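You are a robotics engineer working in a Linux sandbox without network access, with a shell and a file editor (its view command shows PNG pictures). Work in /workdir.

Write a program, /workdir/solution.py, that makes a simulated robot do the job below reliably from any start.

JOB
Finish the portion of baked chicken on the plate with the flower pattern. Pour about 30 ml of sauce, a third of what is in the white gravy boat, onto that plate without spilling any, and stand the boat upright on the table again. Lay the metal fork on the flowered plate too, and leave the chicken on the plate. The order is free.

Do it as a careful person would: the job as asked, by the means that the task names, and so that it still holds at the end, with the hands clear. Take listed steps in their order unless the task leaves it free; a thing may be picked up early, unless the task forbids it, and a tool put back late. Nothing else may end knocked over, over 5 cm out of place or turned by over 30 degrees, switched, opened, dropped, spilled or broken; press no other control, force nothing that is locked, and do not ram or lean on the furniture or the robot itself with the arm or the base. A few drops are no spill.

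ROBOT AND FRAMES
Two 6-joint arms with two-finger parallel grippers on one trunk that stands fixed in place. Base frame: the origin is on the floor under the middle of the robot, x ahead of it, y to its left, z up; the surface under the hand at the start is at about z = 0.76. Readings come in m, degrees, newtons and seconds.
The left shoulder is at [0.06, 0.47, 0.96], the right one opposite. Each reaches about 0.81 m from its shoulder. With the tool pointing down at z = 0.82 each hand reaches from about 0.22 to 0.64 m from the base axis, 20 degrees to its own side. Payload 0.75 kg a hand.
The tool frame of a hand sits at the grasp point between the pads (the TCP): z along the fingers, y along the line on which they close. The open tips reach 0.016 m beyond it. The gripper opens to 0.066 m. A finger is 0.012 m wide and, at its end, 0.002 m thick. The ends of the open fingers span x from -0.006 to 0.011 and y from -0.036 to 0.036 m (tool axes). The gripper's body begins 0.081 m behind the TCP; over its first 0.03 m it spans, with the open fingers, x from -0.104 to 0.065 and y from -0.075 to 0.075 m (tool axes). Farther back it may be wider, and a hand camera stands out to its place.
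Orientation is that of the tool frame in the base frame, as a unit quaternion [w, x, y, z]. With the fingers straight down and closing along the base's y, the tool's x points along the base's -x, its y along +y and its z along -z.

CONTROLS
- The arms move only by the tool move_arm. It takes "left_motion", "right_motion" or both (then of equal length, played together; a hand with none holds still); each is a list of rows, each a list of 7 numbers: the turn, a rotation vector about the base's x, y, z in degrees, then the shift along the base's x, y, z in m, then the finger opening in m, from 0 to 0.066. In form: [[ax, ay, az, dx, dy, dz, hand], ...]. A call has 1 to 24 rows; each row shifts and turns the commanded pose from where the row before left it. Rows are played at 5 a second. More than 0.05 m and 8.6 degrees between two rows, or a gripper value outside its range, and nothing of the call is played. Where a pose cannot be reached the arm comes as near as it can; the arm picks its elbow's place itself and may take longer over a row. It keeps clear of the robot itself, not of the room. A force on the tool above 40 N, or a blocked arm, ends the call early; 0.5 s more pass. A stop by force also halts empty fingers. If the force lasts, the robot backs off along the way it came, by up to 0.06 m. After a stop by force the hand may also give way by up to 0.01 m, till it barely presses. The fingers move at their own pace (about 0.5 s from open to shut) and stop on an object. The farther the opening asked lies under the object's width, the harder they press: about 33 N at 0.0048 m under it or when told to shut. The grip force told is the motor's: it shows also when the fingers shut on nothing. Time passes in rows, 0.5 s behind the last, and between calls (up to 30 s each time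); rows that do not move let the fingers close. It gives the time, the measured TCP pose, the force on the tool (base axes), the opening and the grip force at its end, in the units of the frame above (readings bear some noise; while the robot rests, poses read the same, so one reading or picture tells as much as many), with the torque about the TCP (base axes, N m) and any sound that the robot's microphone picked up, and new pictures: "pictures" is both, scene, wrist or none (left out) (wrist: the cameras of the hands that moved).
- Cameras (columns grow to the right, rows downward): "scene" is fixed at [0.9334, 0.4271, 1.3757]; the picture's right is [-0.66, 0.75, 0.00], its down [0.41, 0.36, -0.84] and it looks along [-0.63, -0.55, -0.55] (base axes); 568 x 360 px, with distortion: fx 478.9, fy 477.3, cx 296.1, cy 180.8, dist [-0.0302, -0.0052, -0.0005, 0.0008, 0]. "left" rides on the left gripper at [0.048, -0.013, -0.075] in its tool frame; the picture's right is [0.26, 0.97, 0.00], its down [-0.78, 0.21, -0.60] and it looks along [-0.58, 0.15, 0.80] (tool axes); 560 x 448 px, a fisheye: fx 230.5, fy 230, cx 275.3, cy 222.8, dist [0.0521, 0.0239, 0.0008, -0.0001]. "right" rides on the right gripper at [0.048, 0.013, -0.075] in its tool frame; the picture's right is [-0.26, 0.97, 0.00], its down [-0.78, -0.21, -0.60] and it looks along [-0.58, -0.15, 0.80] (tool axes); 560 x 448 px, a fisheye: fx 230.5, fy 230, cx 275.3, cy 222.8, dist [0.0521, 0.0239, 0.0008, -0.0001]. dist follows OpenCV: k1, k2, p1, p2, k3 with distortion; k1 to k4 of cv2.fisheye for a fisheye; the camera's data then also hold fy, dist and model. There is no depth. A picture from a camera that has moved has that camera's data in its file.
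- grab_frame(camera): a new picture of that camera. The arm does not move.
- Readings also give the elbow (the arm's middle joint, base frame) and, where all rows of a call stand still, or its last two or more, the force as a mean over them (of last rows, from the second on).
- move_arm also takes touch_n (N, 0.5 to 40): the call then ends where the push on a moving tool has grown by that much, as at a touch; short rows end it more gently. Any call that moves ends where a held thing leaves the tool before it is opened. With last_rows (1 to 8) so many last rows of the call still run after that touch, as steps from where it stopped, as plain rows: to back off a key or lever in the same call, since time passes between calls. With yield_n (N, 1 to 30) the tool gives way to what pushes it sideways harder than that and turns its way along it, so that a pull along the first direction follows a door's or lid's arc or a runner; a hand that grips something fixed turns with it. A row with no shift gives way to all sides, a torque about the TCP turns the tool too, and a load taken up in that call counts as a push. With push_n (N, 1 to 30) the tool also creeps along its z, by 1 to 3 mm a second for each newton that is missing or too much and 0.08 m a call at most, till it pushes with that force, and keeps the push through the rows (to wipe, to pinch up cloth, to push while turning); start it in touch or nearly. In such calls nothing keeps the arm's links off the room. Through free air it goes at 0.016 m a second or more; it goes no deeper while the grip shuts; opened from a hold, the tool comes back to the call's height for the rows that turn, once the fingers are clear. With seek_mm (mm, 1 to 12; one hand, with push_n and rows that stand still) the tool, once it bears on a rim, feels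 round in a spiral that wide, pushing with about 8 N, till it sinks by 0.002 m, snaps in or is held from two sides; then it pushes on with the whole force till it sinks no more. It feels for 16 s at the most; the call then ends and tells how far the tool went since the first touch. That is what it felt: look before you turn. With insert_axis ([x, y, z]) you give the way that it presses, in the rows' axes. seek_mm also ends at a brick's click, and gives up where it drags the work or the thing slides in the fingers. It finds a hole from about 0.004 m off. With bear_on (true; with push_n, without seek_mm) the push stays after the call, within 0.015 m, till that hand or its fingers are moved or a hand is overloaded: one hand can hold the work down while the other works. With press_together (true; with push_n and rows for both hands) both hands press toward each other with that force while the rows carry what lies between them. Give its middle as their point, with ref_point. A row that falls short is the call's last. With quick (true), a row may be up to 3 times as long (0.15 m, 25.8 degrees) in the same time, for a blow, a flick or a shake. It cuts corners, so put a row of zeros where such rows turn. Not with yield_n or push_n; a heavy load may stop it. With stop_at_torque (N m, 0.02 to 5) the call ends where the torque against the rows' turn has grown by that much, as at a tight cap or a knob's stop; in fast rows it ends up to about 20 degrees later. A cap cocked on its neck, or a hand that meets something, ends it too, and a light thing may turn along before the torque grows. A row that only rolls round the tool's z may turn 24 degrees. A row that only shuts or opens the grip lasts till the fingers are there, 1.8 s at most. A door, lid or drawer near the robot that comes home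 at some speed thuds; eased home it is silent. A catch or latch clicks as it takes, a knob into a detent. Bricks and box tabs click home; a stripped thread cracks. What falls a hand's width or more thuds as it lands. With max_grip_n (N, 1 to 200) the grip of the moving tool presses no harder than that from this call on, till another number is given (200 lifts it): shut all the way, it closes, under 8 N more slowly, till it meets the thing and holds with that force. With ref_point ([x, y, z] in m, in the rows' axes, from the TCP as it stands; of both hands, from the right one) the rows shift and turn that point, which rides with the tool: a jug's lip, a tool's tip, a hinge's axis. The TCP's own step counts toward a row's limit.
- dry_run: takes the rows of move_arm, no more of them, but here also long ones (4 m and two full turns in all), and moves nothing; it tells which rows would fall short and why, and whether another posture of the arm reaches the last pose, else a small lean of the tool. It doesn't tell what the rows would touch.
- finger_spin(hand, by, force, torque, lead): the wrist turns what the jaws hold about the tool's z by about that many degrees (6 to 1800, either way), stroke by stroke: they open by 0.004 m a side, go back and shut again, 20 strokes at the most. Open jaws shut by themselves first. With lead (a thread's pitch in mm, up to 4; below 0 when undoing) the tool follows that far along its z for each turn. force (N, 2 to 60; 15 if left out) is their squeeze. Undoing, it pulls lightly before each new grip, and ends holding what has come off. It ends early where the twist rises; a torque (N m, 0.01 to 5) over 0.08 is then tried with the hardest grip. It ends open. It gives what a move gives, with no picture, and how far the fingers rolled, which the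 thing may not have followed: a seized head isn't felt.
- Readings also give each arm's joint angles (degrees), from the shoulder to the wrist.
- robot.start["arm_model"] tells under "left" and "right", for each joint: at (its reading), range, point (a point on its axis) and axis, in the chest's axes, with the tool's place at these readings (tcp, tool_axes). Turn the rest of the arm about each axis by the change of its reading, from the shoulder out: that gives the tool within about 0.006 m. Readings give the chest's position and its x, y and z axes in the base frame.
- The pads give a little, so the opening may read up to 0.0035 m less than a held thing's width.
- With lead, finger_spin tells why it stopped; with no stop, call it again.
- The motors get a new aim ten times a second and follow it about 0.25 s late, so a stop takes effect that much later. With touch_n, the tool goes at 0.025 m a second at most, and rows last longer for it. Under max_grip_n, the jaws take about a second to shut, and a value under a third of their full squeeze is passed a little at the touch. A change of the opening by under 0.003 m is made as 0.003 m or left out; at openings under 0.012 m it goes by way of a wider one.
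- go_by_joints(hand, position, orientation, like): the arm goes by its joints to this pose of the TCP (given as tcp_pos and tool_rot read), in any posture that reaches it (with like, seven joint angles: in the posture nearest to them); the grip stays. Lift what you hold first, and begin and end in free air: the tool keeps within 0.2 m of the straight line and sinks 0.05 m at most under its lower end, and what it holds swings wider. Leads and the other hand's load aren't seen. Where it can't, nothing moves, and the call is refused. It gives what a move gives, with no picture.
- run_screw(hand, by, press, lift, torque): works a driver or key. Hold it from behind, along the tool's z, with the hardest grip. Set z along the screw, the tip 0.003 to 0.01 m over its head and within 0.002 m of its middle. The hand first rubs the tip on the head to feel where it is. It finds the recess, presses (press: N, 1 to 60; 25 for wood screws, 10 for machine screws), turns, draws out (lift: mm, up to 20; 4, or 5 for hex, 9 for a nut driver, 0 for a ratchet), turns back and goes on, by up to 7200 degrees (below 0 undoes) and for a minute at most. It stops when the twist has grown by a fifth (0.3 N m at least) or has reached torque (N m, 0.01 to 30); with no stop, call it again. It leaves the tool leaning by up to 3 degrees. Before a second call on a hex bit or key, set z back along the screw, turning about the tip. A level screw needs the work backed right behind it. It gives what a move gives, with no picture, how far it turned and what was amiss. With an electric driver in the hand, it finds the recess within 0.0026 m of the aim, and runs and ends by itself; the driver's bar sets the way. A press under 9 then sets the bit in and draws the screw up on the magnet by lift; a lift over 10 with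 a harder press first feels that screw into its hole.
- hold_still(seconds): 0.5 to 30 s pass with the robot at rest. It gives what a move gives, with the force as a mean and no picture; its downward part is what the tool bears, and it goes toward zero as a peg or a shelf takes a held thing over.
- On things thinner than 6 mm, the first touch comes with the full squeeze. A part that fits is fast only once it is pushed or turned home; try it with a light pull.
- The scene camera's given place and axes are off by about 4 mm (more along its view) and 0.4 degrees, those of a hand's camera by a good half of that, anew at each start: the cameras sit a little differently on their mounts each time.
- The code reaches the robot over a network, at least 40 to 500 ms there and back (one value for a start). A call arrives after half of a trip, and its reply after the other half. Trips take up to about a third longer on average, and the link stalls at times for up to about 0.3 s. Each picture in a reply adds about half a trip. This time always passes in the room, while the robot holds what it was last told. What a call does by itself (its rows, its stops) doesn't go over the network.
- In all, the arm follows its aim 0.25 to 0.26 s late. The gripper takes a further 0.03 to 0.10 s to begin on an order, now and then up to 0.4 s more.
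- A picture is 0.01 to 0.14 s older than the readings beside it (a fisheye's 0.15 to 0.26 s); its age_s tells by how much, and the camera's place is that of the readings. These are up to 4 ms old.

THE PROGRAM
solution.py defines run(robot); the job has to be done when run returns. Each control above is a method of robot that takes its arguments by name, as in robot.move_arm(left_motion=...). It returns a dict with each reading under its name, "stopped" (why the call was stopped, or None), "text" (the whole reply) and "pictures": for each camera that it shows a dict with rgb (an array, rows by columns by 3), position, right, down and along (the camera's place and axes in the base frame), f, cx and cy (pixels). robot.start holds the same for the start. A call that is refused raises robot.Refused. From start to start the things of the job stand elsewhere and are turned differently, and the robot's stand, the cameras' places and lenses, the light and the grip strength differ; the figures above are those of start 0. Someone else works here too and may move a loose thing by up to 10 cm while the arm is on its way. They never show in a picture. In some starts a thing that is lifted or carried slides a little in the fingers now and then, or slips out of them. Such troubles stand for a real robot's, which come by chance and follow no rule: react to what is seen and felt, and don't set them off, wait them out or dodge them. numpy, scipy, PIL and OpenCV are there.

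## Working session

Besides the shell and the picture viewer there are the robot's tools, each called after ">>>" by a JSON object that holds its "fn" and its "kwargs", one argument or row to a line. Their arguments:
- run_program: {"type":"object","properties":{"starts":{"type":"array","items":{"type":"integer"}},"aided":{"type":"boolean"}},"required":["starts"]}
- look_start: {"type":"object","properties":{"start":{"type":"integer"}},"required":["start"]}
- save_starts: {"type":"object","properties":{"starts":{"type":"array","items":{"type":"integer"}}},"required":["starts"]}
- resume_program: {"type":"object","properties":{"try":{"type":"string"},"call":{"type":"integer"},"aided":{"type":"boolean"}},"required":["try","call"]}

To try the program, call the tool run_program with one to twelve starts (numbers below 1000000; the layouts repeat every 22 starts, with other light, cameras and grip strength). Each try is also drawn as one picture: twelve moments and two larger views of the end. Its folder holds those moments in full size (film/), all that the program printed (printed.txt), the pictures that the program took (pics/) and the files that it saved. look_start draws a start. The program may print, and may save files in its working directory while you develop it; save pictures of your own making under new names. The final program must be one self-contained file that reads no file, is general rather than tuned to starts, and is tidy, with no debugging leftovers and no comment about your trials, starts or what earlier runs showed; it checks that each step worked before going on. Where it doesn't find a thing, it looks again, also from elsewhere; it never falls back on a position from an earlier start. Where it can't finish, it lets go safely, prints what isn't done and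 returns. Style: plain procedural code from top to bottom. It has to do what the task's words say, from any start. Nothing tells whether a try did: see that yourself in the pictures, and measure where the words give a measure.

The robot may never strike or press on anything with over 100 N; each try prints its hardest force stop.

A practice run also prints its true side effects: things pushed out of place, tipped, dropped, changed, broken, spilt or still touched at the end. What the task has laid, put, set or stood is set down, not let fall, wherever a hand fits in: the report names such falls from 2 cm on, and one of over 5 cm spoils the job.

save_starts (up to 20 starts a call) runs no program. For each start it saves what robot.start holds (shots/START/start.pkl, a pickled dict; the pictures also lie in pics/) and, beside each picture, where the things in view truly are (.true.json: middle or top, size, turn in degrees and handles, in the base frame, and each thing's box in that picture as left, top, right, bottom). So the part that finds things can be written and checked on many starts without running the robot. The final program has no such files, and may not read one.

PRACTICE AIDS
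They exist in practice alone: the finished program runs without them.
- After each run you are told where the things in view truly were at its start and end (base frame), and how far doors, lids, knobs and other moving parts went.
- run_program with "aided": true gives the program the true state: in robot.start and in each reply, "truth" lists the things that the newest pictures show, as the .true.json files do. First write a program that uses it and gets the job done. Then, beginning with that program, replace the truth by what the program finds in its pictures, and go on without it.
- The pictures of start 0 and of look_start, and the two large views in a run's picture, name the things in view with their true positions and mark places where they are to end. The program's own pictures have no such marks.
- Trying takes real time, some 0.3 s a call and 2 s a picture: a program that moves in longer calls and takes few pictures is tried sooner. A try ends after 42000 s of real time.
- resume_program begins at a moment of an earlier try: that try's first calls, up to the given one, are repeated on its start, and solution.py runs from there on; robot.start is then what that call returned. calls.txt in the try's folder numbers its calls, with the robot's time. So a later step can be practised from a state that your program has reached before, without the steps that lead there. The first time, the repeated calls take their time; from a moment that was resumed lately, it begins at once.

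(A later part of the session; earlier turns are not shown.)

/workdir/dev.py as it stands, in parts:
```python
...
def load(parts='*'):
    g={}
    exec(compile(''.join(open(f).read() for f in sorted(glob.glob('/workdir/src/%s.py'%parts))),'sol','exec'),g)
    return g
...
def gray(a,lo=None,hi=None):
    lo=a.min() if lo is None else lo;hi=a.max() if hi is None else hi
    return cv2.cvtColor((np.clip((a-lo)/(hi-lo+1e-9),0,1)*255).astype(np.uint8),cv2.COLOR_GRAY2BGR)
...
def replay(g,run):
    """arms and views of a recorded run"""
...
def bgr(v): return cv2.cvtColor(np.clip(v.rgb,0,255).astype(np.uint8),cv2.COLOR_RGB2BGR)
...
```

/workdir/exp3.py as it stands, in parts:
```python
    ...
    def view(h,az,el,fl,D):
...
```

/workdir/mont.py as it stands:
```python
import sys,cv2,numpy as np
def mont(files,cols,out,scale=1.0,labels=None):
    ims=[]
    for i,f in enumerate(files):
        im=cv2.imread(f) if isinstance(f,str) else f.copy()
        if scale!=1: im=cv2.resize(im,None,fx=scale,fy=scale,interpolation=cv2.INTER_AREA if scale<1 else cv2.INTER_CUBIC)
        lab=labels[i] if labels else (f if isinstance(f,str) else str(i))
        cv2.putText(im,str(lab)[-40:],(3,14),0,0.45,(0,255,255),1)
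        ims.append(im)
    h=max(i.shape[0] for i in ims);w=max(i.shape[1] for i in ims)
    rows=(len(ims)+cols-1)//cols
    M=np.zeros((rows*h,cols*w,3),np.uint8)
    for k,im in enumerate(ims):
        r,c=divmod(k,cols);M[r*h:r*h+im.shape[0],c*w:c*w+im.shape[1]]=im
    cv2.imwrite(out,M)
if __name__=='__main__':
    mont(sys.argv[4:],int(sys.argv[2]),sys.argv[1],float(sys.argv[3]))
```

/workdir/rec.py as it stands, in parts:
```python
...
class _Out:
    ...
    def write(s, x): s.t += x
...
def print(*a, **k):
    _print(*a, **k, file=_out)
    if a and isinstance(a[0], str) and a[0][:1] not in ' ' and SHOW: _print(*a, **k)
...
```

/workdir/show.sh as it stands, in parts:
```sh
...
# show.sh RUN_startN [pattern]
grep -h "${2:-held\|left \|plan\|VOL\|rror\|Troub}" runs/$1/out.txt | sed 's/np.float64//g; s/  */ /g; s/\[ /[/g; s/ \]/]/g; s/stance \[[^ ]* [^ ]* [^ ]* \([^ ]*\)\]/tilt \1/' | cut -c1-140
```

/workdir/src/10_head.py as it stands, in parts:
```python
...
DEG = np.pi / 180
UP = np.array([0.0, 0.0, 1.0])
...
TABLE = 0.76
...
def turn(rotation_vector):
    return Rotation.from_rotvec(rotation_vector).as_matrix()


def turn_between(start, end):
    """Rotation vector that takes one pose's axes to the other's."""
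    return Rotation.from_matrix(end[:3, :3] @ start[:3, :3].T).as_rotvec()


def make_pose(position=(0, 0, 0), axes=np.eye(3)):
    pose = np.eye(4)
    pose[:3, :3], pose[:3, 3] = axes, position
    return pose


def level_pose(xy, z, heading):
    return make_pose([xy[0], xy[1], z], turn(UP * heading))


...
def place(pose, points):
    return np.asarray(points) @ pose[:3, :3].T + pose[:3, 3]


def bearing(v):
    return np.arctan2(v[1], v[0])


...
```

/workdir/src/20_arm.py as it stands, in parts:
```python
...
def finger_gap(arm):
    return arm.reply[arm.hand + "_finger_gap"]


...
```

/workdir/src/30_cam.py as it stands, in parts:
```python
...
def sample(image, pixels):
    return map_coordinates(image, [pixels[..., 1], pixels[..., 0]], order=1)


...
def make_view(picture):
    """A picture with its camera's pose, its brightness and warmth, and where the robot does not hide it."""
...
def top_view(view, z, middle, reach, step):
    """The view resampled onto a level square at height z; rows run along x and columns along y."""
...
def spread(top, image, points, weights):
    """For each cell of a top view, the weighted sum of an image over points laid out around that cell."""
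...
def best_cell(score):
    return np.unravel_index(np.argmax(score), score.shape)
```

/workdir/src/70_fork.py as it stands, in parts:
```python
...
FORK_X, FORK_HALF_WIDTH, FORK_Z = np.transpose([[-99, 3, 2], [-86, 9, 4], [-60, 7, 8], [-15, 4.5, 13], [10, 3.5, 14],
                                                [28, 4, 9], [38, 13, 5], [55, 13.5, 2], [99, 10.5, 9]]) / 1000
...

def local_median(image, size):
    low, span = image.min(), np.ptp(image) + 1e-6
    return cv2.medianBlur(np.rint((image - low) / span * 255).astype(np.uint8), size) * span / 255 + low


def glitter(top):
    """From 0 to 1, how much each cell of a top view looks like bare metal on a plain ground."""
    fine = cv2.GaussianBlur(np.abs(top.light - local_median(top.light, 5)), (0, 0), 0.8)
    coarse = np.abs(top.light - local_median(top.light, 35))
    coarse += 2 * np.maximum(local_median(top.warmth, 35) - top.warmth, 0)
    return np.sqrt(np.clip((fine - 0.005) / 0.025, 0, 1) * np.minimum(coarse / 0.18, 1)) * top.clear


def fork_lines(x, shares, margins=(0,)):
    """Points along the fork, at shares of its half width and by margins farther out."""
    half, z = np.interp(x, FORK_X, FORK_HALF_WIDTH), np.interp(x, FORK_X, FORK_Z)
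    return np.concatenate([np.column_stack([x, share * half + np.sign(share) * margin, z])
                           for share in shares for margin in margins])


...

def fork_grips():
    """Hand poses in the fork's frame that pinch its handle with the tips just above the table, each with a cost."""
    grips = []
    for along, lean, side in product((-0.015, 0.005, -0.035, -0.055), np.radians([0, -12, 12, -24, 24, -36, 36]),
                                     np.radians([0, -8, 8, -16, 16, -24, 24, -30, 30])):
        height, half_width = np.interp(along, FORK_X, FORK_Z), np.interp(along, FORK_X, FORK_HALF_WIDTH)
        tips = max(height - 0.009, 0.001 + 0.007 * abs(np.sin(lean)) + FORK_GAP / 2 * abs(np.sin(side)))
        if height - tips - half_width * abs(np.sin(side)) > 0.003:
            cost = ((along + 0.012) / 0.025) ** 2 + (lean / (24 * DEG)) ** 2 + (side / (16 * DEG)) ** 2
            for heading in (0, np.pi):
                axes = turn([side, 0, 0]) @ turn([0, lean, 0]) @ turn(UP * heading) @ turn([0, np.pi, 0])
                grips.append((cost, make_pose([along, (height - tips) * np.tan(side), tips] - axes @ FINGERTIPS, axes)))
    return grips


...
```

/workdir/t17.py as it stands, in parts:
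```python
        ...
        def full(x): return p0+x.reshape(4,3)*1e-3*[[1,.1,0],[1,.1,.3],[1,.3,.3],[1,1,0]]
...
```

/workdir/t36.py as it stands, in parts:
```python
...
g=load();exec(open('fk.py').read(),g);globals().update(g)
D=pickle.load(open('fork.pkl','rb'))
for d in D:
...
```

>>> {"fn": "run_program", "kwargs": {
  "starts": [0,5,15,8],
  "aided": true
}}

```text
start 0: the program ran to its end; ended at 181 s after 74 calls; force stops 0; side effects: none; picture: runs/017_start0/film.png
truly, at the start (base frame, m): gravy boat middle [0.34, 0.115, 0.797], turned 90.0 degrees; flowered plate middle [0.54, 0.0, 0.771], turned 90.0 degrees; table top [0.58, 0.15, 0.76], turned 90.0 degrees; dinner fork middle [0.328, -0.112, 0.768], turned -123.0 degrees; pepper mill middle [0.41, -0.245, 0.85], turned 90.0 degrees; salt shaker middle [0.32, -0.25, 0.804], turned 90.0 degrees; tumbler middle [0.54, -0.27, 0.806], turned 90.0 degrees; lump of baked cheese with spinach middle [0.431, 0.276, 0.769]; baked cheese curd middle [0.46, 0.292, 0.768]; spinach clump middle [0.438, 0.327, 0.768]; baked chicken thigh middle [0.589, -0.027, 0.789]; dinner plate middle [0.43, -0.45, 0.779], turned 90.0 degrees; dinner plate middle [0.43, -0.45, 0.772], turned 90.0 degrees; tumbler middle [0.655, -0.26, 0.806], turned 90.0 degrees; baked cheese curd middle [0.508, 0.298, 0.767]; spinach clump middle [0.526, 0.334, 0.769]
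truly, at the end (base frame, m): gravy boat middle [0.34, 0.115, 0.797], turned 90.0 degrees; flowered plate middle [0.539, -0.001, 0.771], turned 91.0 degrees; table top [0.58, 0.15, 0.76], turned 90.0 degrees; dinner fork middle [0.483, -0.035, 0.775], turned -98.0 degrees; pepper mill middle [0.41, -0.245, 0.85], turned 90.0 degrees; salt shaker middle [0.32, -0.25, 0.804], turned 90.0 degrees; dinner plate middle [0.43, -0.45, 0.779], turned 90.0 degrees; lump of baked cheese with spinach middle [0.441, 0.397, 0.767]; spinach clump middle [0.438, 0.327, 0.768]; dinner plate middle [0.43, -0.45, 0.772], turned 90.0 degrees; lump of baked cheese with spinach middle [0.431, 0.276, 0.769]; baked chicken thigh middle [0.5, 0.395, 0.776]; baked cheese curd middle [0.46, 0.292, 0.768]; baked cheese curd middle [0.508, 0.298, 0.767]; spinach clump middle [0.526, 0.334, 0.769]; tumbler middle [0.54, -0.27, 0.806], turned 90.0 degrees

start 5: the program ran to its end; ended at 180 s after 58 calls; force stops 0; side effects: none; picture: runs/017_start5/film.png
truly, at the start (base frame, m): gravy boat middle [0.39, 0.165, 0.797], turned 90.0 degrees; flowered plate middle [0.59, 0.05, 0.771], turned 90.0 degrees; table top [0.63, 0.2, 0.76], turned 90.0 degrees; dinner fork middle [0.408, -0.121, 0.767], turned -2.0 degrees; salt shaker middle [0.37, -0.2, 0.804], turned 90.0 degrees; pepper mill middle [0.46, -0.195, 0.85], turned 90.0 degrees; lump of baked cheese with spinach middle [0.481, 0.326, 0.769]; baked cheese curd middle [0.51, 0.343, 0.768]; spinach clump middle [0.488, 0.378, 0.768]; baked cheese curd middle [0.558, 0.348, 0.767]; tumbler middle [0.59, -0.22, 0.806], turned 90.0 degrees; baked chicken thigh middle [0.639, 0.024, 0.789]; lump of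 baked cheese with spinach middle [0.491, 0.447, 0.767]
truly, at the end (base frame, m): gravy boat middle [0.39, 0.165, 0.797], turned 90.0 degrees; flowered plate middle [0.59, 0.05, 0.771], turned 90.0 degrees; table top [0.63, 0.2, 0.76], turned 90.0 degrees; dinner fork middle [0.501, -0.102, 0.768], turned -3.0 degrees; salt shaker middle [0.37, -0.2, 0.804], turned 90.0 degrees; pepper mill middle [0.46, -0.195, 0.85], turned 90.0 degrees; tumbler middle [0.59, -0.22, 0.806], turned 90.0 degrees; baked chicken thigh middle [0.639, 0.024, 0.789]; dinner plate middle [0.48, -0.4, 0.779], turned 90.0 degrees; dinner plate middle [0.48, -0.4, 0.772], turned 90.0 degrees; spinach clump middle [0.488, 0.378, 0.768]; lump of baked cheese with spinach middle [0.481, 0.326, 0.769]; lump of baked cheese with spinach middle [0.491, 0.447, 0.767]; tumbler middle [0.705, -0.21, 0.806], turned 90.0 degrees; baked cheese curd middle [0.51, 0.343, 0.768]; baked chicken thigh middle [0.55, 0.445, 0.776]
CRASH ^^^^^^
  File "solution.py", line 1280, in run
    move_fork(arm, fork, grip, way)
    ~~~~~~~~~^^^^^^^^^^^^^^^^^^^^^^
  File "solution.py", line 1239, in move_fork
    raise Trouble("the fingers did not close on the fork's handle")
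<run_path>.Trouble: the fingers did not close on the fork's handle

start 15: the program ran to its end; ended at 127 s after 52 calls; force stops 0; side effects: none; picture: runs/017_start15/film.png
truly, at the start (base frame, m): gravy boat middle [0.34, 0.265, 0.797], turned 90.0 degrees; flowered plate middle [0.54, 0.15, 0.771], turned 90.0 degrees; table top [0.58, 0.3, 0.76], turned 90.0 degrees; dinner fork middle [0.37, -0.026, 0.768], turned -176.0 degrees; pepper mill middle [0.41, -0.095, 0.85], turned 90.0 degrees; salt shaker middle [0.32, -0.1, 0.804], turned 90.0 degrees; tumbler middle [0.54, -0.12, 0.806], turned 90.0 degrees; baked chicken thigh middle [0.589, 0.124, 0.789]; dinner plate middle [0.43, -0.3, 0.779], turned 90.0 degrees; dinner plate middle [0.43, -0.3, 0.772], turned 90.0 degrees; lump of baked cheese with spinach middle [0.431, 0.426, 0.769]; tumbler middle [0.655, -0.11, 0.806], turned 90.0 degrees; baked cheese curd middle [0.46, 0.443, 0.768]; spinach clump middle [0.438, 0.478, 0.768]; baked chicken thigh middle [0.582, 0.421, 0.776]; lump of baked cheese with spinach middle [0.441, 0.547, 0.767]
truly, at the end (base frame, m): gravy boat middle [0.34, 0.265, 0.797], turned 90.0 degrees; flowered plate middle [0.54, 0.15, 0.771], turned 90.0 degrees; table top [0.58, 0.3, 0.76], turned 90.0 degrees; dinner fork middle [0.418, -0.052, 0.768], turned -177.0 degrees; pepper mill middle [0.41, -0.095, 0.85], turned 90.0 degrees; salt shaker middle [0.32, -0.1, 0.804], turned 90.0 degrees; tumbler middle [0.54, -0.12, 0.806], turned 90.0 degrees; baked chicken thigh middle [0.589, 0.124, 0.789]; dinner plate middle [0.43, -0.3, 0.779], turned 90.0 degrees; dinner plate middle [0.43, -0.3, 0.772], turned 90.0 degrees; tumbler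 middle [0.655, -0.11, 0.806], turned 90.0 degrees; spoon middle [0.76, -0.17, 0.769], turned 178.0 degrees
CRASH ~~~~~~^^^^^^^^^^^^^^^^^^^^^^
  File "solution.py", line 1231, in move_fork
    fork = hover_at_fork(arm, fork, shifted(grip, UP * height))
  File "solution.py", line 1223, in hover_at_fork
    raise Trouble("the fork is no longer where it was")
<run_path>.Trouble: the fork is no longer where it was

start 8: the program ran to its end; ended at 94 s after 39 calls; force stops 0; side effects: none; picture: runs/017_start8/film.png
truly, at the start (base frame, m): gravy boat middle [0.34, 0.065, 0.797], turned 90.0 degrees; flowered plate middle [0.54, -0.05, 0.771], turned 90.0 degrees; table top [0.58, 0.1, 0.76], turned 90.0 degrees; dinner fork middle [0.487, -0.221, 0.768], turned 179.0 degrees; lump of baked cheese with spinach middle [0.431, 0.226, 0.769]; pepper mill middle [0.41, -0.295, 0.85], turned 90.0 degrees; baked cheese curd middle [0.46, 0.242, 0.768]; salt shaker middle [0.32, -0.3, 0.804], turned 90.0 degrees; spinach clump middle [0.438, 0.277, 0.768]; baked cheese curd middle [0.508, 0.248, 0.767]; spinach clump middle [0.526, 0.284, 0.769]; baked chicken thigh middle [0.582, 0.221, 0.776]; lump of baked cheese with spinach middle [0.441, 0.347, 0.767]; baked chicken thigh middle [0.5, 0.345, 0.776]; foil-lined baking pan middle [0.598, 0.251, 0.788], turned -10.0 degrees; baked chicken thigh middle [0.589, -0.077, 0.789]
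truly, at the end (base frame, m): gravy boat middle [0.34, 0.065, 0.797], turned 90.0 degrees; flowered plate middle [0.54, -0.05, 0.771], turned 90.0 degrees; table top [0.58, 0.1, 0.76], turned 90.0 degrees; dinner fork middle [0.487, -0.221, 0.768], turned 179.0 degrees; pepper mill middle [0.41, -0.295, 0.85], turned 90.0 degrees; salt shaker middle [0.32, -0.3, 0.804], turned 90.0 degrees; lid middle [0.36, 0.56, 0.821], turned 94.0 degrees; lump of baked cheese with spinach middle [0.441, 0.347, 0.767]; dinner plate middle [0.43, -0.5, 0.779], turned 90.0 degrees; baked chicken thigh middle [0.5, 0.345, 0.776]; spinach clump middle [0.438, 0.277, 0.768]; dinner plate middle [0.43, -0.5, 0.772], turned 90.0 degrees; tumbler middle [0.54, -0.32, 0.806], turned 90.0 degrees; lump of baked cheese with spinach middle [0.431, 0.226, 0.769]; food box middle [0.36, 0.56, 0.791], turned 94.0 degrees; baked cheese curd middle [0.46, 0.242, 0.768]
CRASH Traceback (most recent call last):
  File "solution.py", line 1319, in run
    try: _run(robot)
         ~~~~^^^^^^^
  File "solution.py", line 1271, in run
    fork = [f for f in found if f is not None][-1]
           ~~~~~~~~~~~~~~~~~~~~~~~~~~~~~~~~~~~^^^^
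IndexError: list index out of range
```

```bash
cd /workdir && for s in 0 5 15 8; do echo == $s; grep -v "plate 0\|^  File\|^    [a-z~^]" runs/017_start$s/out.txt | sed 's/np.float64//g; s/  */ /g' | cut -c1-260; done
```

```text
== 0
 mill 0.8 [ 0.417 -0.245 0.76 ]
 cal left 4 cost 10.3 [-1.7 -0.1 -0.1 1.9 1.7 -1.3] [-0.5 1.4 3. ] [0.5436 0.0074 0.7814]
 cal right 4 cost 19.5 [ 1.5 0.3 -0.5 -2.7 -0.7 -0.5] [-0.4 -0.1 -3.5] [0.539 0.0036 0.7804]
 mill 0.92 [ 0.42 -0.242 0.76 ]
 boat 0.82 0.64 [(0.98), (0.81)] [0.3444 0.1117 0.7595] -89.0
 fork 0.54 [ 0.336 -0.108 0.76 ] -121
 fork 0.61 [ 0.33 -0.11 0.76] -123
 fork plan cost 7.1 8098
 fork 0.55 [ 0.328 -0.114 0.76 ] -123
 mill 0.26 [ 0.429 -0.257 0.76 ]
 fork plan cost 5.6 7520
plan right [[0.978, -0.0, -0.208, -0.015], [-0.0, -1.0, 0.0, 0.0], [-0.208, 0.0, -0.978, 0.02]] [-0.06 0. -0.0052] 0.7995
 near fork 0.34 [-16.4 -2.3] 0
 near fork 0.29 [-15.8 0.5] 4
 at [-0.8 0.2 -0.3] [0.2 0.1 0.2] [-4.3, -3.4, 1.8]
 gap 0.0116
 laid [ 1.5 -0.9 -1.7] 0.0022 [11.7, 13.7, 8.4]
after 0.424436937265589 {'name': 'dinner fork', 'centre': [0.483, -0.035, 0.775], 'size': [0.198, 0.028, 0.015], 'yaw': -98.0, 'tilt': 175, 'foot_top_z': [0.758, 0.792]}
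== 5
 mill 0.58 [ 0.438 -0.2 0.76 ]
 cal left 4 cost 24.2 [ 0.8 -0.1 -0.2 1.1 -1.8 0.8] [-0.2 1.8 2.6] [0.5886 0.0393 0.7812]
 cal right 4 cost 41.7 [ 1.6 -0.1 0.1 -1. -0.8 -0.7] [ 0.1 0.2 -2. ] [0.5793 0.0609 0.78 ]
 mill 0.96 [ 0.459 -0.197 0.76 ]
 boat 0.81 0.6 [(0.74), (0.57)] [0.3955 0.1517 0.7589] -90.5
 fork 0.62 [ 0.402 -0.13 0.76 ] -3
 fork 0.71 [ 0.412 -0.118 0.76 ] 0
 fork plan cost 9.0 7271
 fork 0.67 [ 0.412 -0.118 0.76 ] 0
 mill 0.2 [ 0.486 -0.2 0.76 ]
 fork plan cost 9.2 7331
plan right [[-0.914, 0.0, 0.407, -0.018], [-0.112, 0.961, -0.252, 0.003], [-0.391, -0.276, -0.878, 0.023]] [-0.07 0. -0.0052] 0.83
 near fork 0.26 [-17. 1.] 1
 near fork 0.12 [-1. 1.] -3
 at [-0.6 0.9 -0.7] [-0.2 -0. 0.1] [-8.9, -13.7, 7.4]
 gap 0.0
Traceback (most recent call last):
<run_path>.Trouble: the fingers did not close on the fork's handle

== 15
 mill 0.35 [ 0.426 -0.041 0.76 ]
 cal left 4 cost 11.7 [-1.4 0.1 -0.4 0.1 2. -4.5] [ 1.2 -0.2 -1.4] [0.5424 0.161 0.7812]
 cal right 3 cost 25.3 [-1.3 -0.5 0.1 3.3 1.7 -2.8] [-2.4 -1.9 1.5] [0.538 0.1486 0.7804]
 mill 0.62 [ 0.408 -0.068 0.76 ]
 boat 0.81 0.6 [(0.92), (0.68)] [0.3364 0.2672 0.7549] -88.8
 fork 0.56 [ 0.378 -0.018 0.76 ] -174
 fork 0.6 [ 0.374 -0.028 0.76 ] -176
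 fork plan cost 15.4 1025
 fork 0.61 [ 0.374 -0.02 0.76 ] -175
 mill 0.72 [ 0.417 -0.095 0.76 ]
 fork plan cost 4.6 4890
plan left [[0.914, -0.0, -0.407, 0.008], [0.112, -0.961, 0.252, -0.003], [-0.391, -0.276, -0.878, 0.023]] [-0.02 0.0346 -0.0059] 0.83
 near fork 0.32 [-19. 0.7] 1
 near fork 0.09 [-13.6 14.5] -8
Traceback (most recent call last):
<run_path>.Trouble: the fork is no longer where it was

== 8
 mill 0.92 [ 0.414 -0.305 0.76 ]
 cal left 4 cost 19.3 [ 0.1 -0.4 0.4 -0.5 -1.6 -3.4] [-2.8 1.1 0.9] [ 0.5443 -0.0482 0.781 ]
 cal right 4 cost 21.8 [-0.4 0.1 -0.5 3.4 1.1 0.7] [-0.3 0.6 2.6] [ 0.5342 -0.0427 0.7804]
 mill 0.9 [ 0.405 -0.299 0.76 ]
 boat 0.72 0.56 [(0.85), (0.72)] [0.3485 0.062 0.761 ] -89.4
 fork 0.23 [0.526 0.296 0.76 ] 92
 fork 0.3 [0.266 0.02 0.76 ] -11
Traceback (most recent call last):
IndexError: list index out of range
```

View /workdir/runs/017_start0/film.png

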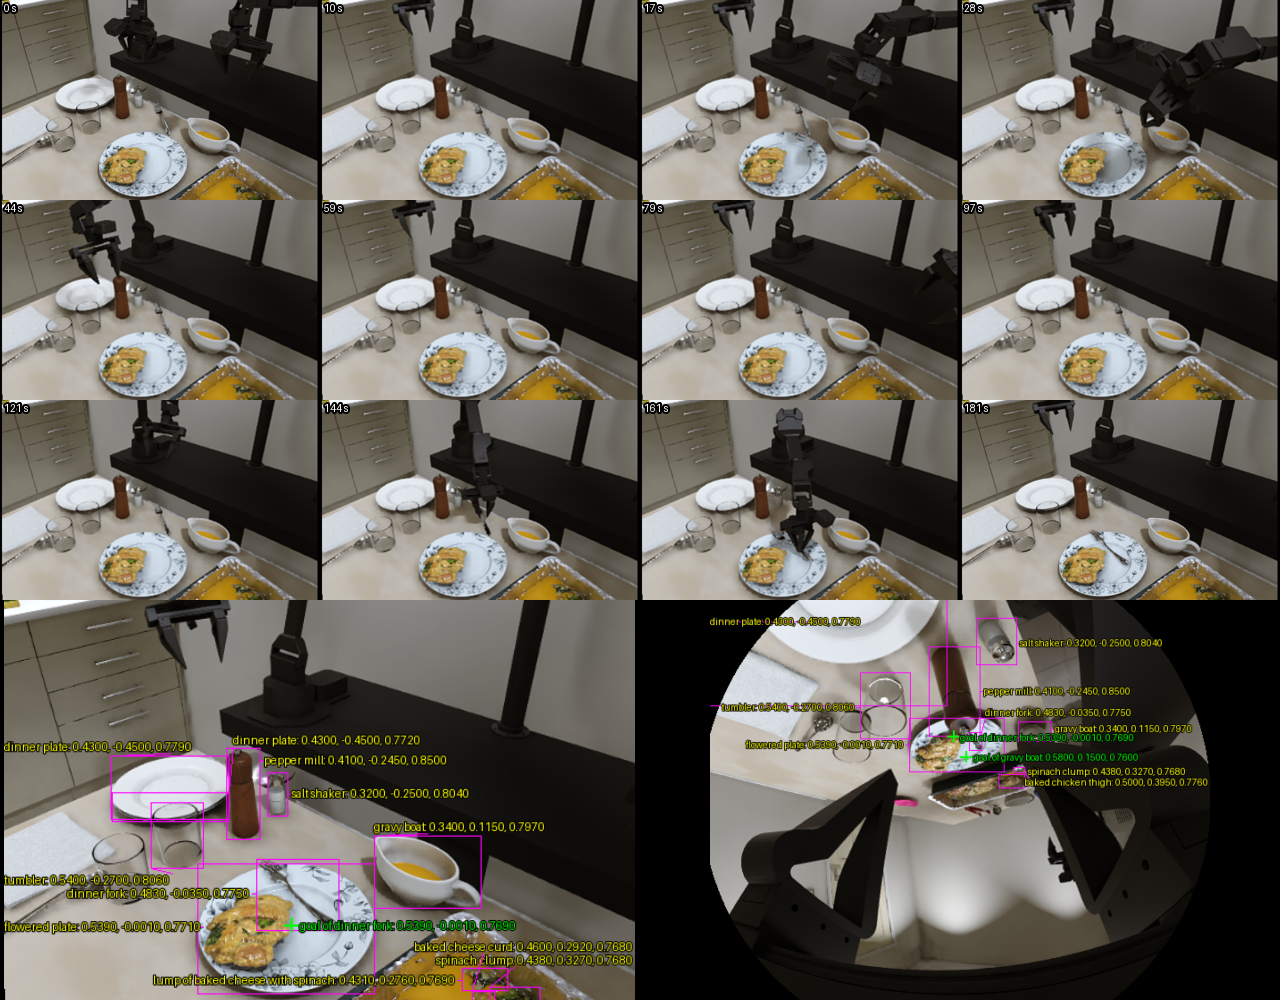

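```bash
cd /workdir && cat > t40.py <<'EOF'
from dev import *
import sys
g=load();globals().update(g)
ims=[];L=[]
for run in sys.argv[1:]:
    log,arms,V=replay(g,run)
    for v in V:
        if v.tag=='near':
            ims.append(bgr(v));t=v.truth['dinner fork'];L.append(f"{run[9:]} gap {v.reply[v.hand+'_finger_gap']} {t.get('tilt')}")
            print(run,v.reply['t'],v.reply[v.hand+'_finger_gap'],t['centre'],t['yaw'],t.get('tilt'),t.get('foot_top_z'),v.e['tool'][:3,3].round(4))
mont(ims,4,'v/a.png',.7,L)
EOF
python3 t40.py 017_start0 017_start5 017_start15
```

```text
017_start0 141.4 0.024 [0.328, -0.112, 0.768] -123.0 3 [0.759, 0.776] [ 0.3361 -0.102   0.8598]
017_start0 144.6 0.024 [0.328, -0.112, 0.768] -123.0 3 [0.759, 0.776] [ 0.3431 -0.0864  0.804 ]
017_start0 147.9 0.024 [0.328, -0.112, 0.768] -123.0 3 [0.759, 0.776] [ 0.352  -0.072   0.7801]
017_start0 152.6 0.0116 [0.329, -0.112, 0.806] -122.0 2 [0.796, 0.816] [ 0.3533 -0.0721  0.8192]
017_start0 158.8 0.0116 [0.476, -0.03, 0.804] -93.0 12 [0.791, 0.816] [0.4738 0.0177 0.8178]
017_start0 163.3 0.0022 [0.466, -0.029, 0.791] -102.0 77 [0.767, 0.815] [0.4752 0.0175 0.7931]
017_start0 164.9 0.0238 [0.484, -0.033, 0.775] -98.0 175 [0.758, 0.792] [0.4742 0.0161 0.7898]
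017_start5 170.7 0.0241 [0.408, -0.121, 0.767] -2.0 1 [0.759, 0.776] [ 0.3936 -0.1162  0.8615]
017_start5 174.2 0.0241 [0.501, -0.102, 0.768] -3.0 3 [0.759, 0.776] [ 0.3775 -0.1136  0.8084]
017_start5 177.8 0.0238 [0.501, -0.102, 0.768] -3.0 3 [0.759, 0.776] [ 0.3754 -0.1117  0.782 ]
017_start15 124.5 0.0244 [0.37, -0.026, 0.768] -176.0 3 [0.759, 0.776] [ 0.3658 -0.0182  0.8612]
017_start15 126.5 0.0244 [0.418, -0.052, 0.768] -177.0 3 [0.759, 0.776] [ 0.3835 -0.0158  0.808 ]
```

View /workdir/v/a.png

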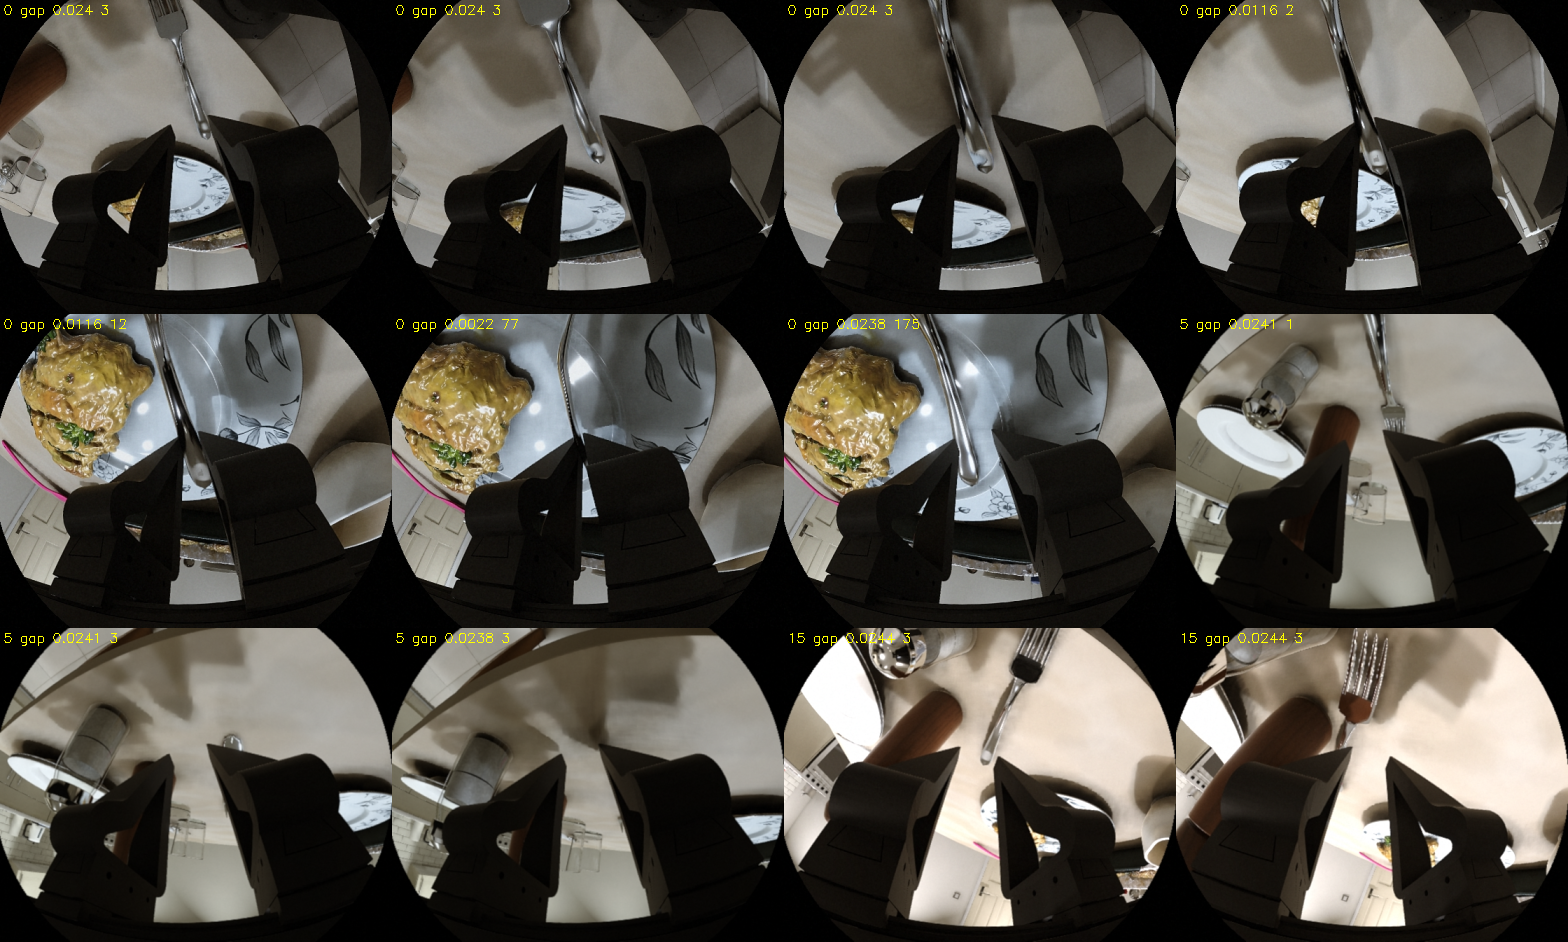

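```bash
cd /workdir
cat > fk.py <<'EOF'
def fork_parts():
    parts = []
    for start, end in ((-0.096, -0.06), (-0.06, -0.015), (-0.015, 0.03), (0.038, 0.066), (0.066, 0.097)):
        x = np.arange(start, end, 0.0025)
        on, around = fork_lines(x, np.linspace(-0.85, 0.85, 5)), fork_lines(x, (-1, 1), (0.004, 0.008, 0.012))
        if max(-start, end) > 0.09:
            around = np.r_[around, fork_lines(np.sign(end) * np.arange(0.104, 0.119, 0.003), np.linspace(-1, 1, 5))]
        parts.append((on, around))
    return parts

def refit2(view, fork, reach=0.025):
    top = top_view(view, fork[2, 3], fork[:3, 3], 0.16, 0.002)
    metal = glitter(top)
    shifts = np.stack(np.meshgrid(np.arange(-reach, reach + .0001, 0.0025), np.arange(-0.012, 0.0121, 0.001), [0]), -1).reshape(-1, 1, 3)
    eye = view.pose[:3, 3]
    best = None
    for swing in np.radians(np.arange(-6, 6.1, 1)):
        pose = fork @ make_pose(axes=turn(UP * swing))
        means = []
        for part in fork_parts():
            for points in part:
                p = place(pose, points + shifts)
                p = eye + (p - eye) * (eye[2] - fork[2, 3]) / (eye[2] - p[..., 2:])
                cells = ((p - top.points[0, 0]) / top.step)[..., 1::-1]
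                means.append([sample(metal, cells).mean(1), sample(1.0 * top.clear, cells).mean(1)])
        m, c = np.reshape(means, (5, 2, 2, -1)).transpose(2, 1, 0, 3)
        contrast = m[0] / (c[0] + .05) - m[1] / (c[1] + .05)
        vis = np.minimum(c[0], 2 * c[1])
        score = (contrast * vis).sum(0)
        k = score.argmax()
        if best is None or score[k] > best[0]: best = score[k], pose @ make_pose(shifts[k, 0]), contrast[:, k], vis[:, k]
    return best
EOF
cat > t41.py <<'EOF'
from dev import *
import sys
g=load();exec(open('fk.py').read(),g);globals().update(g)
ims=[];L=[]
for run in ['017_start0','017_start5','017_start15']:
    log,arms,V=replay(g,run)
    t=V[-1].truth['dinner fork'];t0=[v for v in V if v.tag=='fork'][-1].truth['dinner fork'];F=level_pose(t0['centre'],TABLE,t0['yaw']*DEG)
    for v in [v for v in V if v.tag in('over','fork')]+[v for v in V if v.tag=='near'][:3]:
        t1=time.time();s,P,c,vis=refit2(v,F)
        print(run[9:],v.tag,v.hand[0],round(s/vis.sum(),2),(np.linalg.inv(F)@P)[:2,3]*1000,round(turn_between(F,P)[2]/DEG),c.round(2),vis.round(1),round(time.time()-t1,1))
        if v.tag=='near':
            top=top_view(v,TABLE,F[:3,3],.16,.002);ims+=[cv2.remap(bgr(v),top.pixels,None,1),gray(glitter(top),0,1)];L+=[run[9:],'']
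mont(ims,6,'v/a.png',1.5,L)
EOF
python3 t41.py
```

```text
0 over l 0.59 [-7.6699  4.7352] 2 [0.47 0.57 0.72 0.67 0.5 ] [1. 1. 1. 1. 1.] 0.6
0 over r 0.64 [-2.5  1. ] 0 [0.72 0.6  0.65 0.6  0.61] [1. 1. 1. 1. 1.] 0.5
0 fork r 0.59 [-2.5  0. ] 0 [0.75 0.55 0.56 0.54 0.57] [1. 1. 1. 1. 1.] 0.5
0 fork r 0.6 [-2.5  1. ] 0 [0.74 0.62 0.62 0.6  0.39] [1. 1. 1. 1. 1.] 0.5
0 near r 0.47 [-7.5 -1. ] 0 [0.52 0.59 0.62 0.24 0.12] [1.  1.  1.  1.  0.2] 0.5
0 near r 0.37 [-7.5 -1. ] 0 [0.53 0.36 0.31 0.17 0.  ] [1.  1.  1.  0.4 0. ] 0.6
0 near r 0.26 [-10.6769   5.9164] 6 [ 0.45 -0.    0.31  0.05  0.  ] [1.  0.8 1.  0.1 0. ] 0.6
5 over l 0.65 [-5.1563 -8.9114] -1 [0.64 0.67 0.59 0.66 0.69] [1. 1. 1. 1. 1.] 0.6
5 over r 0.71 [2.3938 3.0854] 2 [0.64 0.75 0.7  0.69 0.75] [0.9 1.  1.  1.  1. ] 0.6
5 fork r 0.65 [-2.6032  2.9109] 2 [0.45 0.76 0.69 0.57 0.79] [1. 1. 1. 1. 1.] 0.6
5 fork r 0.67 [2.3589 4.0848] 2 [0.59 0.75 0.57 0.71 0.73] [0.9 1.  1.  1.  1. ] 0.6
5 near r 0.58 [-12.7445   4.3389] 3 [0.   0.49 0.66 0.65 0.47] [0.  0.8 1.  1.  0.5] 0.6
5 near r 0.17 [4.0319 9.4733] 6 [0.24 0.04 0.37 0.   0.04] [1.  1.  0.8 0.3 0.4] 0.6
5 near r 0.09 [-14.8558  -2.3035] 5 [0.13 0.18 0.07 0.02 0.05] [0.7 0.9 1.  1.  1. ] 0.6
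15 over l 0.61 [-9.7845 -6.3453] 2 [0.59 0.58 0.6  0.73 0.57] [1. 1. 1. 1. 1.] 0.6
15 over r 0.64 [-2.5  2. ] 0 [0.65 0.53 0.6  0.76 0.64] [1. 1. 1. 1. 1.] 0.6
15 fork l 0.71 [-9.7845 -6.3453] 2 [0.77 0.68 0.76 0.73 0.58] [1. 1. 1. 1. 1.] 0.6
15 fork l 0.62 [-7.3941 -6.13  ] 1 [0.63 0.59 0.63 0.76 0.47] [1.  1.  1.  1.  0.9] 0.5
15 near l 0.58 [-7.3767 -7.1298] 1 [0.63 0.57 0.58 0.54 0.5 ] [1.  1.  1.  0.4 0.5] 0.5
15 near l 0.22 [-23.7132  13.553 ] -6 [0.43 0.34 0.16 0.08 0.17] [0.6 0.6 1.  1.  0.4] 0.5
```

View /workdir/v/a.png

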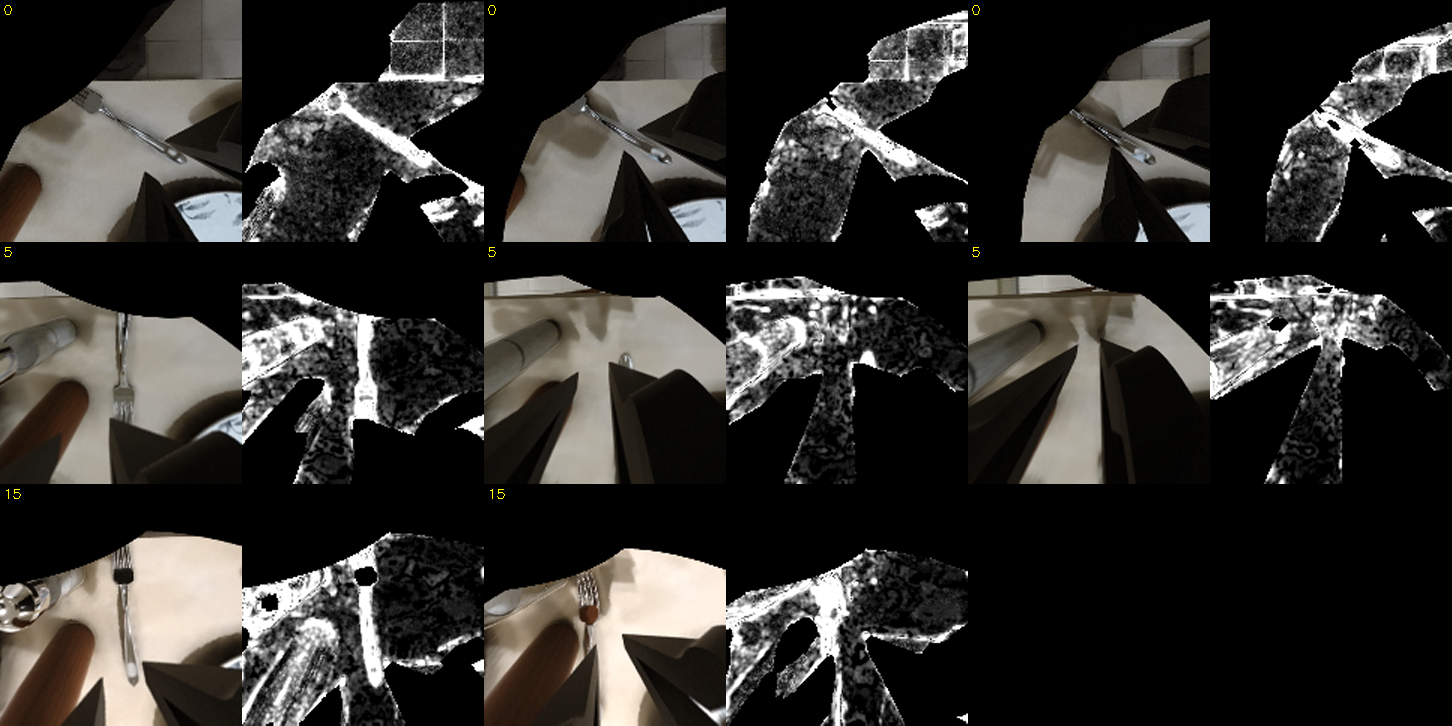

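```bash
cd /workdir && python3 - <<'EOF'
s=open('src/70_fork.py').read()
a=s.index('def local_median');b=s.index('def fork_grips')
new='''def local_median(image, clear, size):
    """The median around each cell; hidden cells count in turn as highest and lowest, and so cancel."""
    low, span = image.min(), np.ptp(image) + 1e-6
    levels = np.where(clear, np.rint((image - low) / span * 255), np.indices(image.shape).sum(0) % 2 * 255)
    return cv2.medianBlur(levels.astype(np.uint8), size) * span / 255 + low


def metal_view(view, middle, reach):
    """A top view that tells, from 0 to 1, how much each cell looks like glittering metal on a plain ground."""
    blur = 0.0007 * view.lens["f"] / np.linalg.norm(view.pose[:3, 3] - middle)
    soft = SimpleNamespace(**vars(view))
    soft.light, soft.warmth = (cv2.GaussianBlur(image, (0, 0), blur) for image in (view.light, view.warmth))
    top = top_view(soft, middle[2], middle, reach, 0.002)
    fine = cv2.GaussianBlur(np.abs(top.light - local_median(top.light, top.clear, 5)) * top.clear, (0, 0), 0.8)
    coarse = np.abs(top.light - local_median(top.light, top.clear, 35))
    coarse += 2 * np.maximum(local_median(top.warmth, top.clear, 35) - top.warmth, 0)
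    top.metal = np.sqrt(np.clip((fine - 0.004) / 0.022, 0, 1) * np.minimum(coarse / 0.18, 1)) * top.clear
    return top


def fork_lines(x, shares, margins=(0,)):
    """Points along the fork, at shares of its half width and by margins farther out."""
    half, z = np.interp(x, FORK_X, FORK_HALF_WIDTH), np.interp(x, FORK_X, FORK_Z)
    return np.concatenate([np.column_stack([x, share * half + np.sign(share) * margin, z])
                           for share in shares for margin in margins])


def fork_parts():
    """For five stretches of the fork, points on it and points around it."""
    parts = []
    for start, end in ((-0.096, -0.06), (-0.06, -0.015), (-0.015, 0.03), (0.038, 0.066), (0.066, 0.097)):
        x = np.arange(start, end, 0.0025)
        around = fork_lines(x, (-1, 1), (0.004, 0.008, 0.012))
        if max(-start, end) > 0.09:
            around = np.r_[around, fork_lines(np.sign(end) * np.arange(0.104, 0.119, 0.003), np.linspace(-1, 1, 5))]
        parts.append((fork_lines(x, np.linspace(-0.85, 0.85, 5)), around))
    return parts


def fit_fork(view, fork):
    """The fork's pose as it fits a view best near a given pose, and how much more metal it covers than its border."""
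    top, eye, found = metal_view(view, fork[:3, 3], 0.16), view.pose[:3, 3], []
    shifts = np.stack(np.meshgrid(np.linspace(-0.025, 0.025, 21), np.linspace(-0.012, 0.012, 25), [0]), -1).reshape(-1, 1, 3)

    def cover(pose, points):
        rays = place(pose, points + shifts) - eye
        cells = (eye + rays * (fork[2, 3] - eye[2]) / rays[..., 2:] - top.points[0, 0])[..., 1::-1] / top.step
        shown = sample(1.0 * top.clear, cells).mean(1)
        return sample(top.metal, cells).mean(1) / (shown + 0.05), shown

    for swing in np.radians(np.arange(-6, 7)):
        pose, score, in_sight = fork @ make_pose(axes=turn(UP * swing)), 0, 0
        for on, around in fork_parts():
            (inside, shown), (outside, shown_around) = cover(pose, on), cover(pose, around)
            weight = np.minimum(shown, 2 * shown_around)
            score, in_sight = score + weight * (inside - outside), in_sight + weight
        best = np.argmax(score)
        found.append((score[best], pose @ make_pose(shifts[best, 0]), score[best] / max(in_sight[best], 2)))
    return max(found, key=lambda entry: entry[0])[1:]


def search_fork(view, middle, reach):
    """The pose of a fork that is wholly in sight, or None."""
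    top = metal_view(view, np.r_[middle[:2], TABLE + 0.007], reach + 0.12)
    parts, found = fork_parts(), []
    for heading in np.radians(np.arange(0, 360, 4)):
        axes, score = turn(UP * heading).T, 0
        for on, around in parts:
            weights = np.r_[np.full(len(on), 1 / len(on)), np.full(len(around), -1.3 / len(around))]
            score += np.sqrt(np.maximum(spread(top, top.metal, np.r_[on, around] @ axes, weights), 0)) / len(parts)
        found.append((score.max() ** 2, level_pose(top.points[best_cell(score)], TABLE, heading)))
    score, fork = max(found, key=lambda entry: entry[0])
    print("   fork", round(score, 2), fork[:3, 3].round(4), round(bearing(fork[:, 0]) / DEG))  # DEV
    return fit_fork(view, fork)[0] if score > 0.38 else None


'''
s=s[:a]+new+s[b:]
open('src/70_fork.py','w').write(s)
EOF
cat > t41.py <<'EOF'
from dev import *
import sys
g=load();globals().update(g)
ims=[];L=[]
for run in ['017_start0','017_start5','017_start15']:
    log,arms,V=replay(g,run)
    t=V[-1].truth['dinner fork'];t0=[v for v in V if v.tag=='fork'][-1].truth['dinner fork'];F=level_pose(t0['centre'],TABLE,t0['yaw']*DEG)
    for v in [v for v in V if v.tag in('fork')][1:]+[v for v in V if v.tag=='near'][:3]:
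        t1=time.time();P,s=fit_fork(v,F)
        print(run[9:],v.tag,v.hand[0],round(s,2),((np.linalg.inv(F)@P)[:2,3]*1000).round(),round(turn_between(F,P)[2]/DEG),round(time.time()-t1,1))
        if v.tag=='near':
            top=metal_view(v,F[:3,3],.16);ims+=[cv2.remap(bgr(v),top.pixels,None,1),gray(top.metal,0,1)];L+=[run[9:],'']
mont(ims,6,'v/a.png',1.2,L)
D=pickle.load(open('fork.pkl','rb'))
for d in D:
    if d.tag=='survey': continue
    v=make_view(d.lens);v.pose=d.pose;c=np.array(d.fork['centre']);print(d.run[9:],d.hand,c,d.fork['yaw'],end='');search_fork(v,c,.3)
EOF
python3 t41.py
```

```text
0 fork r 0.6 [-5.  1.] 1 0.6
0 near r 0.56 [-10.  -0.] 1 0.6
0 near r 0.48 [-5. -3.] -1 0.5
0 near r 0.39 [-3.  6.] 5 0.6
5 fork r 0.69 [2. 4.] 2 0.5
5 near r 0.61 [-13.   3.] 3 0.6
5 near r 0.21 [4. 8.] 6 0.6
5 near r 0.09 [25. 11.] -2 0.6
15 fork l 0.61 [-7. -6.] 1 0.6
15 near l 0.58 [-10.  -7.] 1 0.6
15 near l 0.19 [-24.  14.] -4 0.6
2 left [ 0.355 -0.054  0.768] 92.0   fork 0.45 [ 0.347 -0.064  0.76 ] 92
2 right [ 0.355 -0.054  0.768] 92.0   fork 0.58 [ 0.345 -0.054  0.76 ] 92
5 left [ 0.408 -0.121  0.767] -2.0   fork 0.59 [0.522 0.285 0.76 ] -4
5 right [ 0.408 -0.121  0.767] -2.0   fork 0.59 [ 0.408 -0.117  0.76 ] 0
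15 left [ 0.37  -0.026  0.768] -176.0   fork 0.5 [ 0.374 -0.02   0.76 ] -176
15 right [ 0.37  -0.026  0.768] -176.0   fork 0.59 [ 0.37 -0.03  0.76] -176
0 left [ 0.328 -0.112  0.768] -123.0   fork 0.5 [ 0.334 -0.108  0.76 ] -124
0 right [ 0.328 -0.112  0.768] -123.0   fork 0.53 [ 0.326 -0.114  0.76 ] -124
19 left [ 0.361 -0.105  0.768] 91.0   fork 0.6 [ 0.371 -0.097  0.76 ] 92
19 right [ 0.361 -0.105  0.768] 91.0   fork 0.51 [ 0.369 -0.115  0.76 ] 88
8 left [ 0.487 -0.221  0.768] 179.0   fork 0.59 [ 0.493 -0.221  0.76 ] 180
8 right [ 0.487 -0.221  0.768] 179.0   fork 0.55 [0.695 0.191 0.76 ] -4
```

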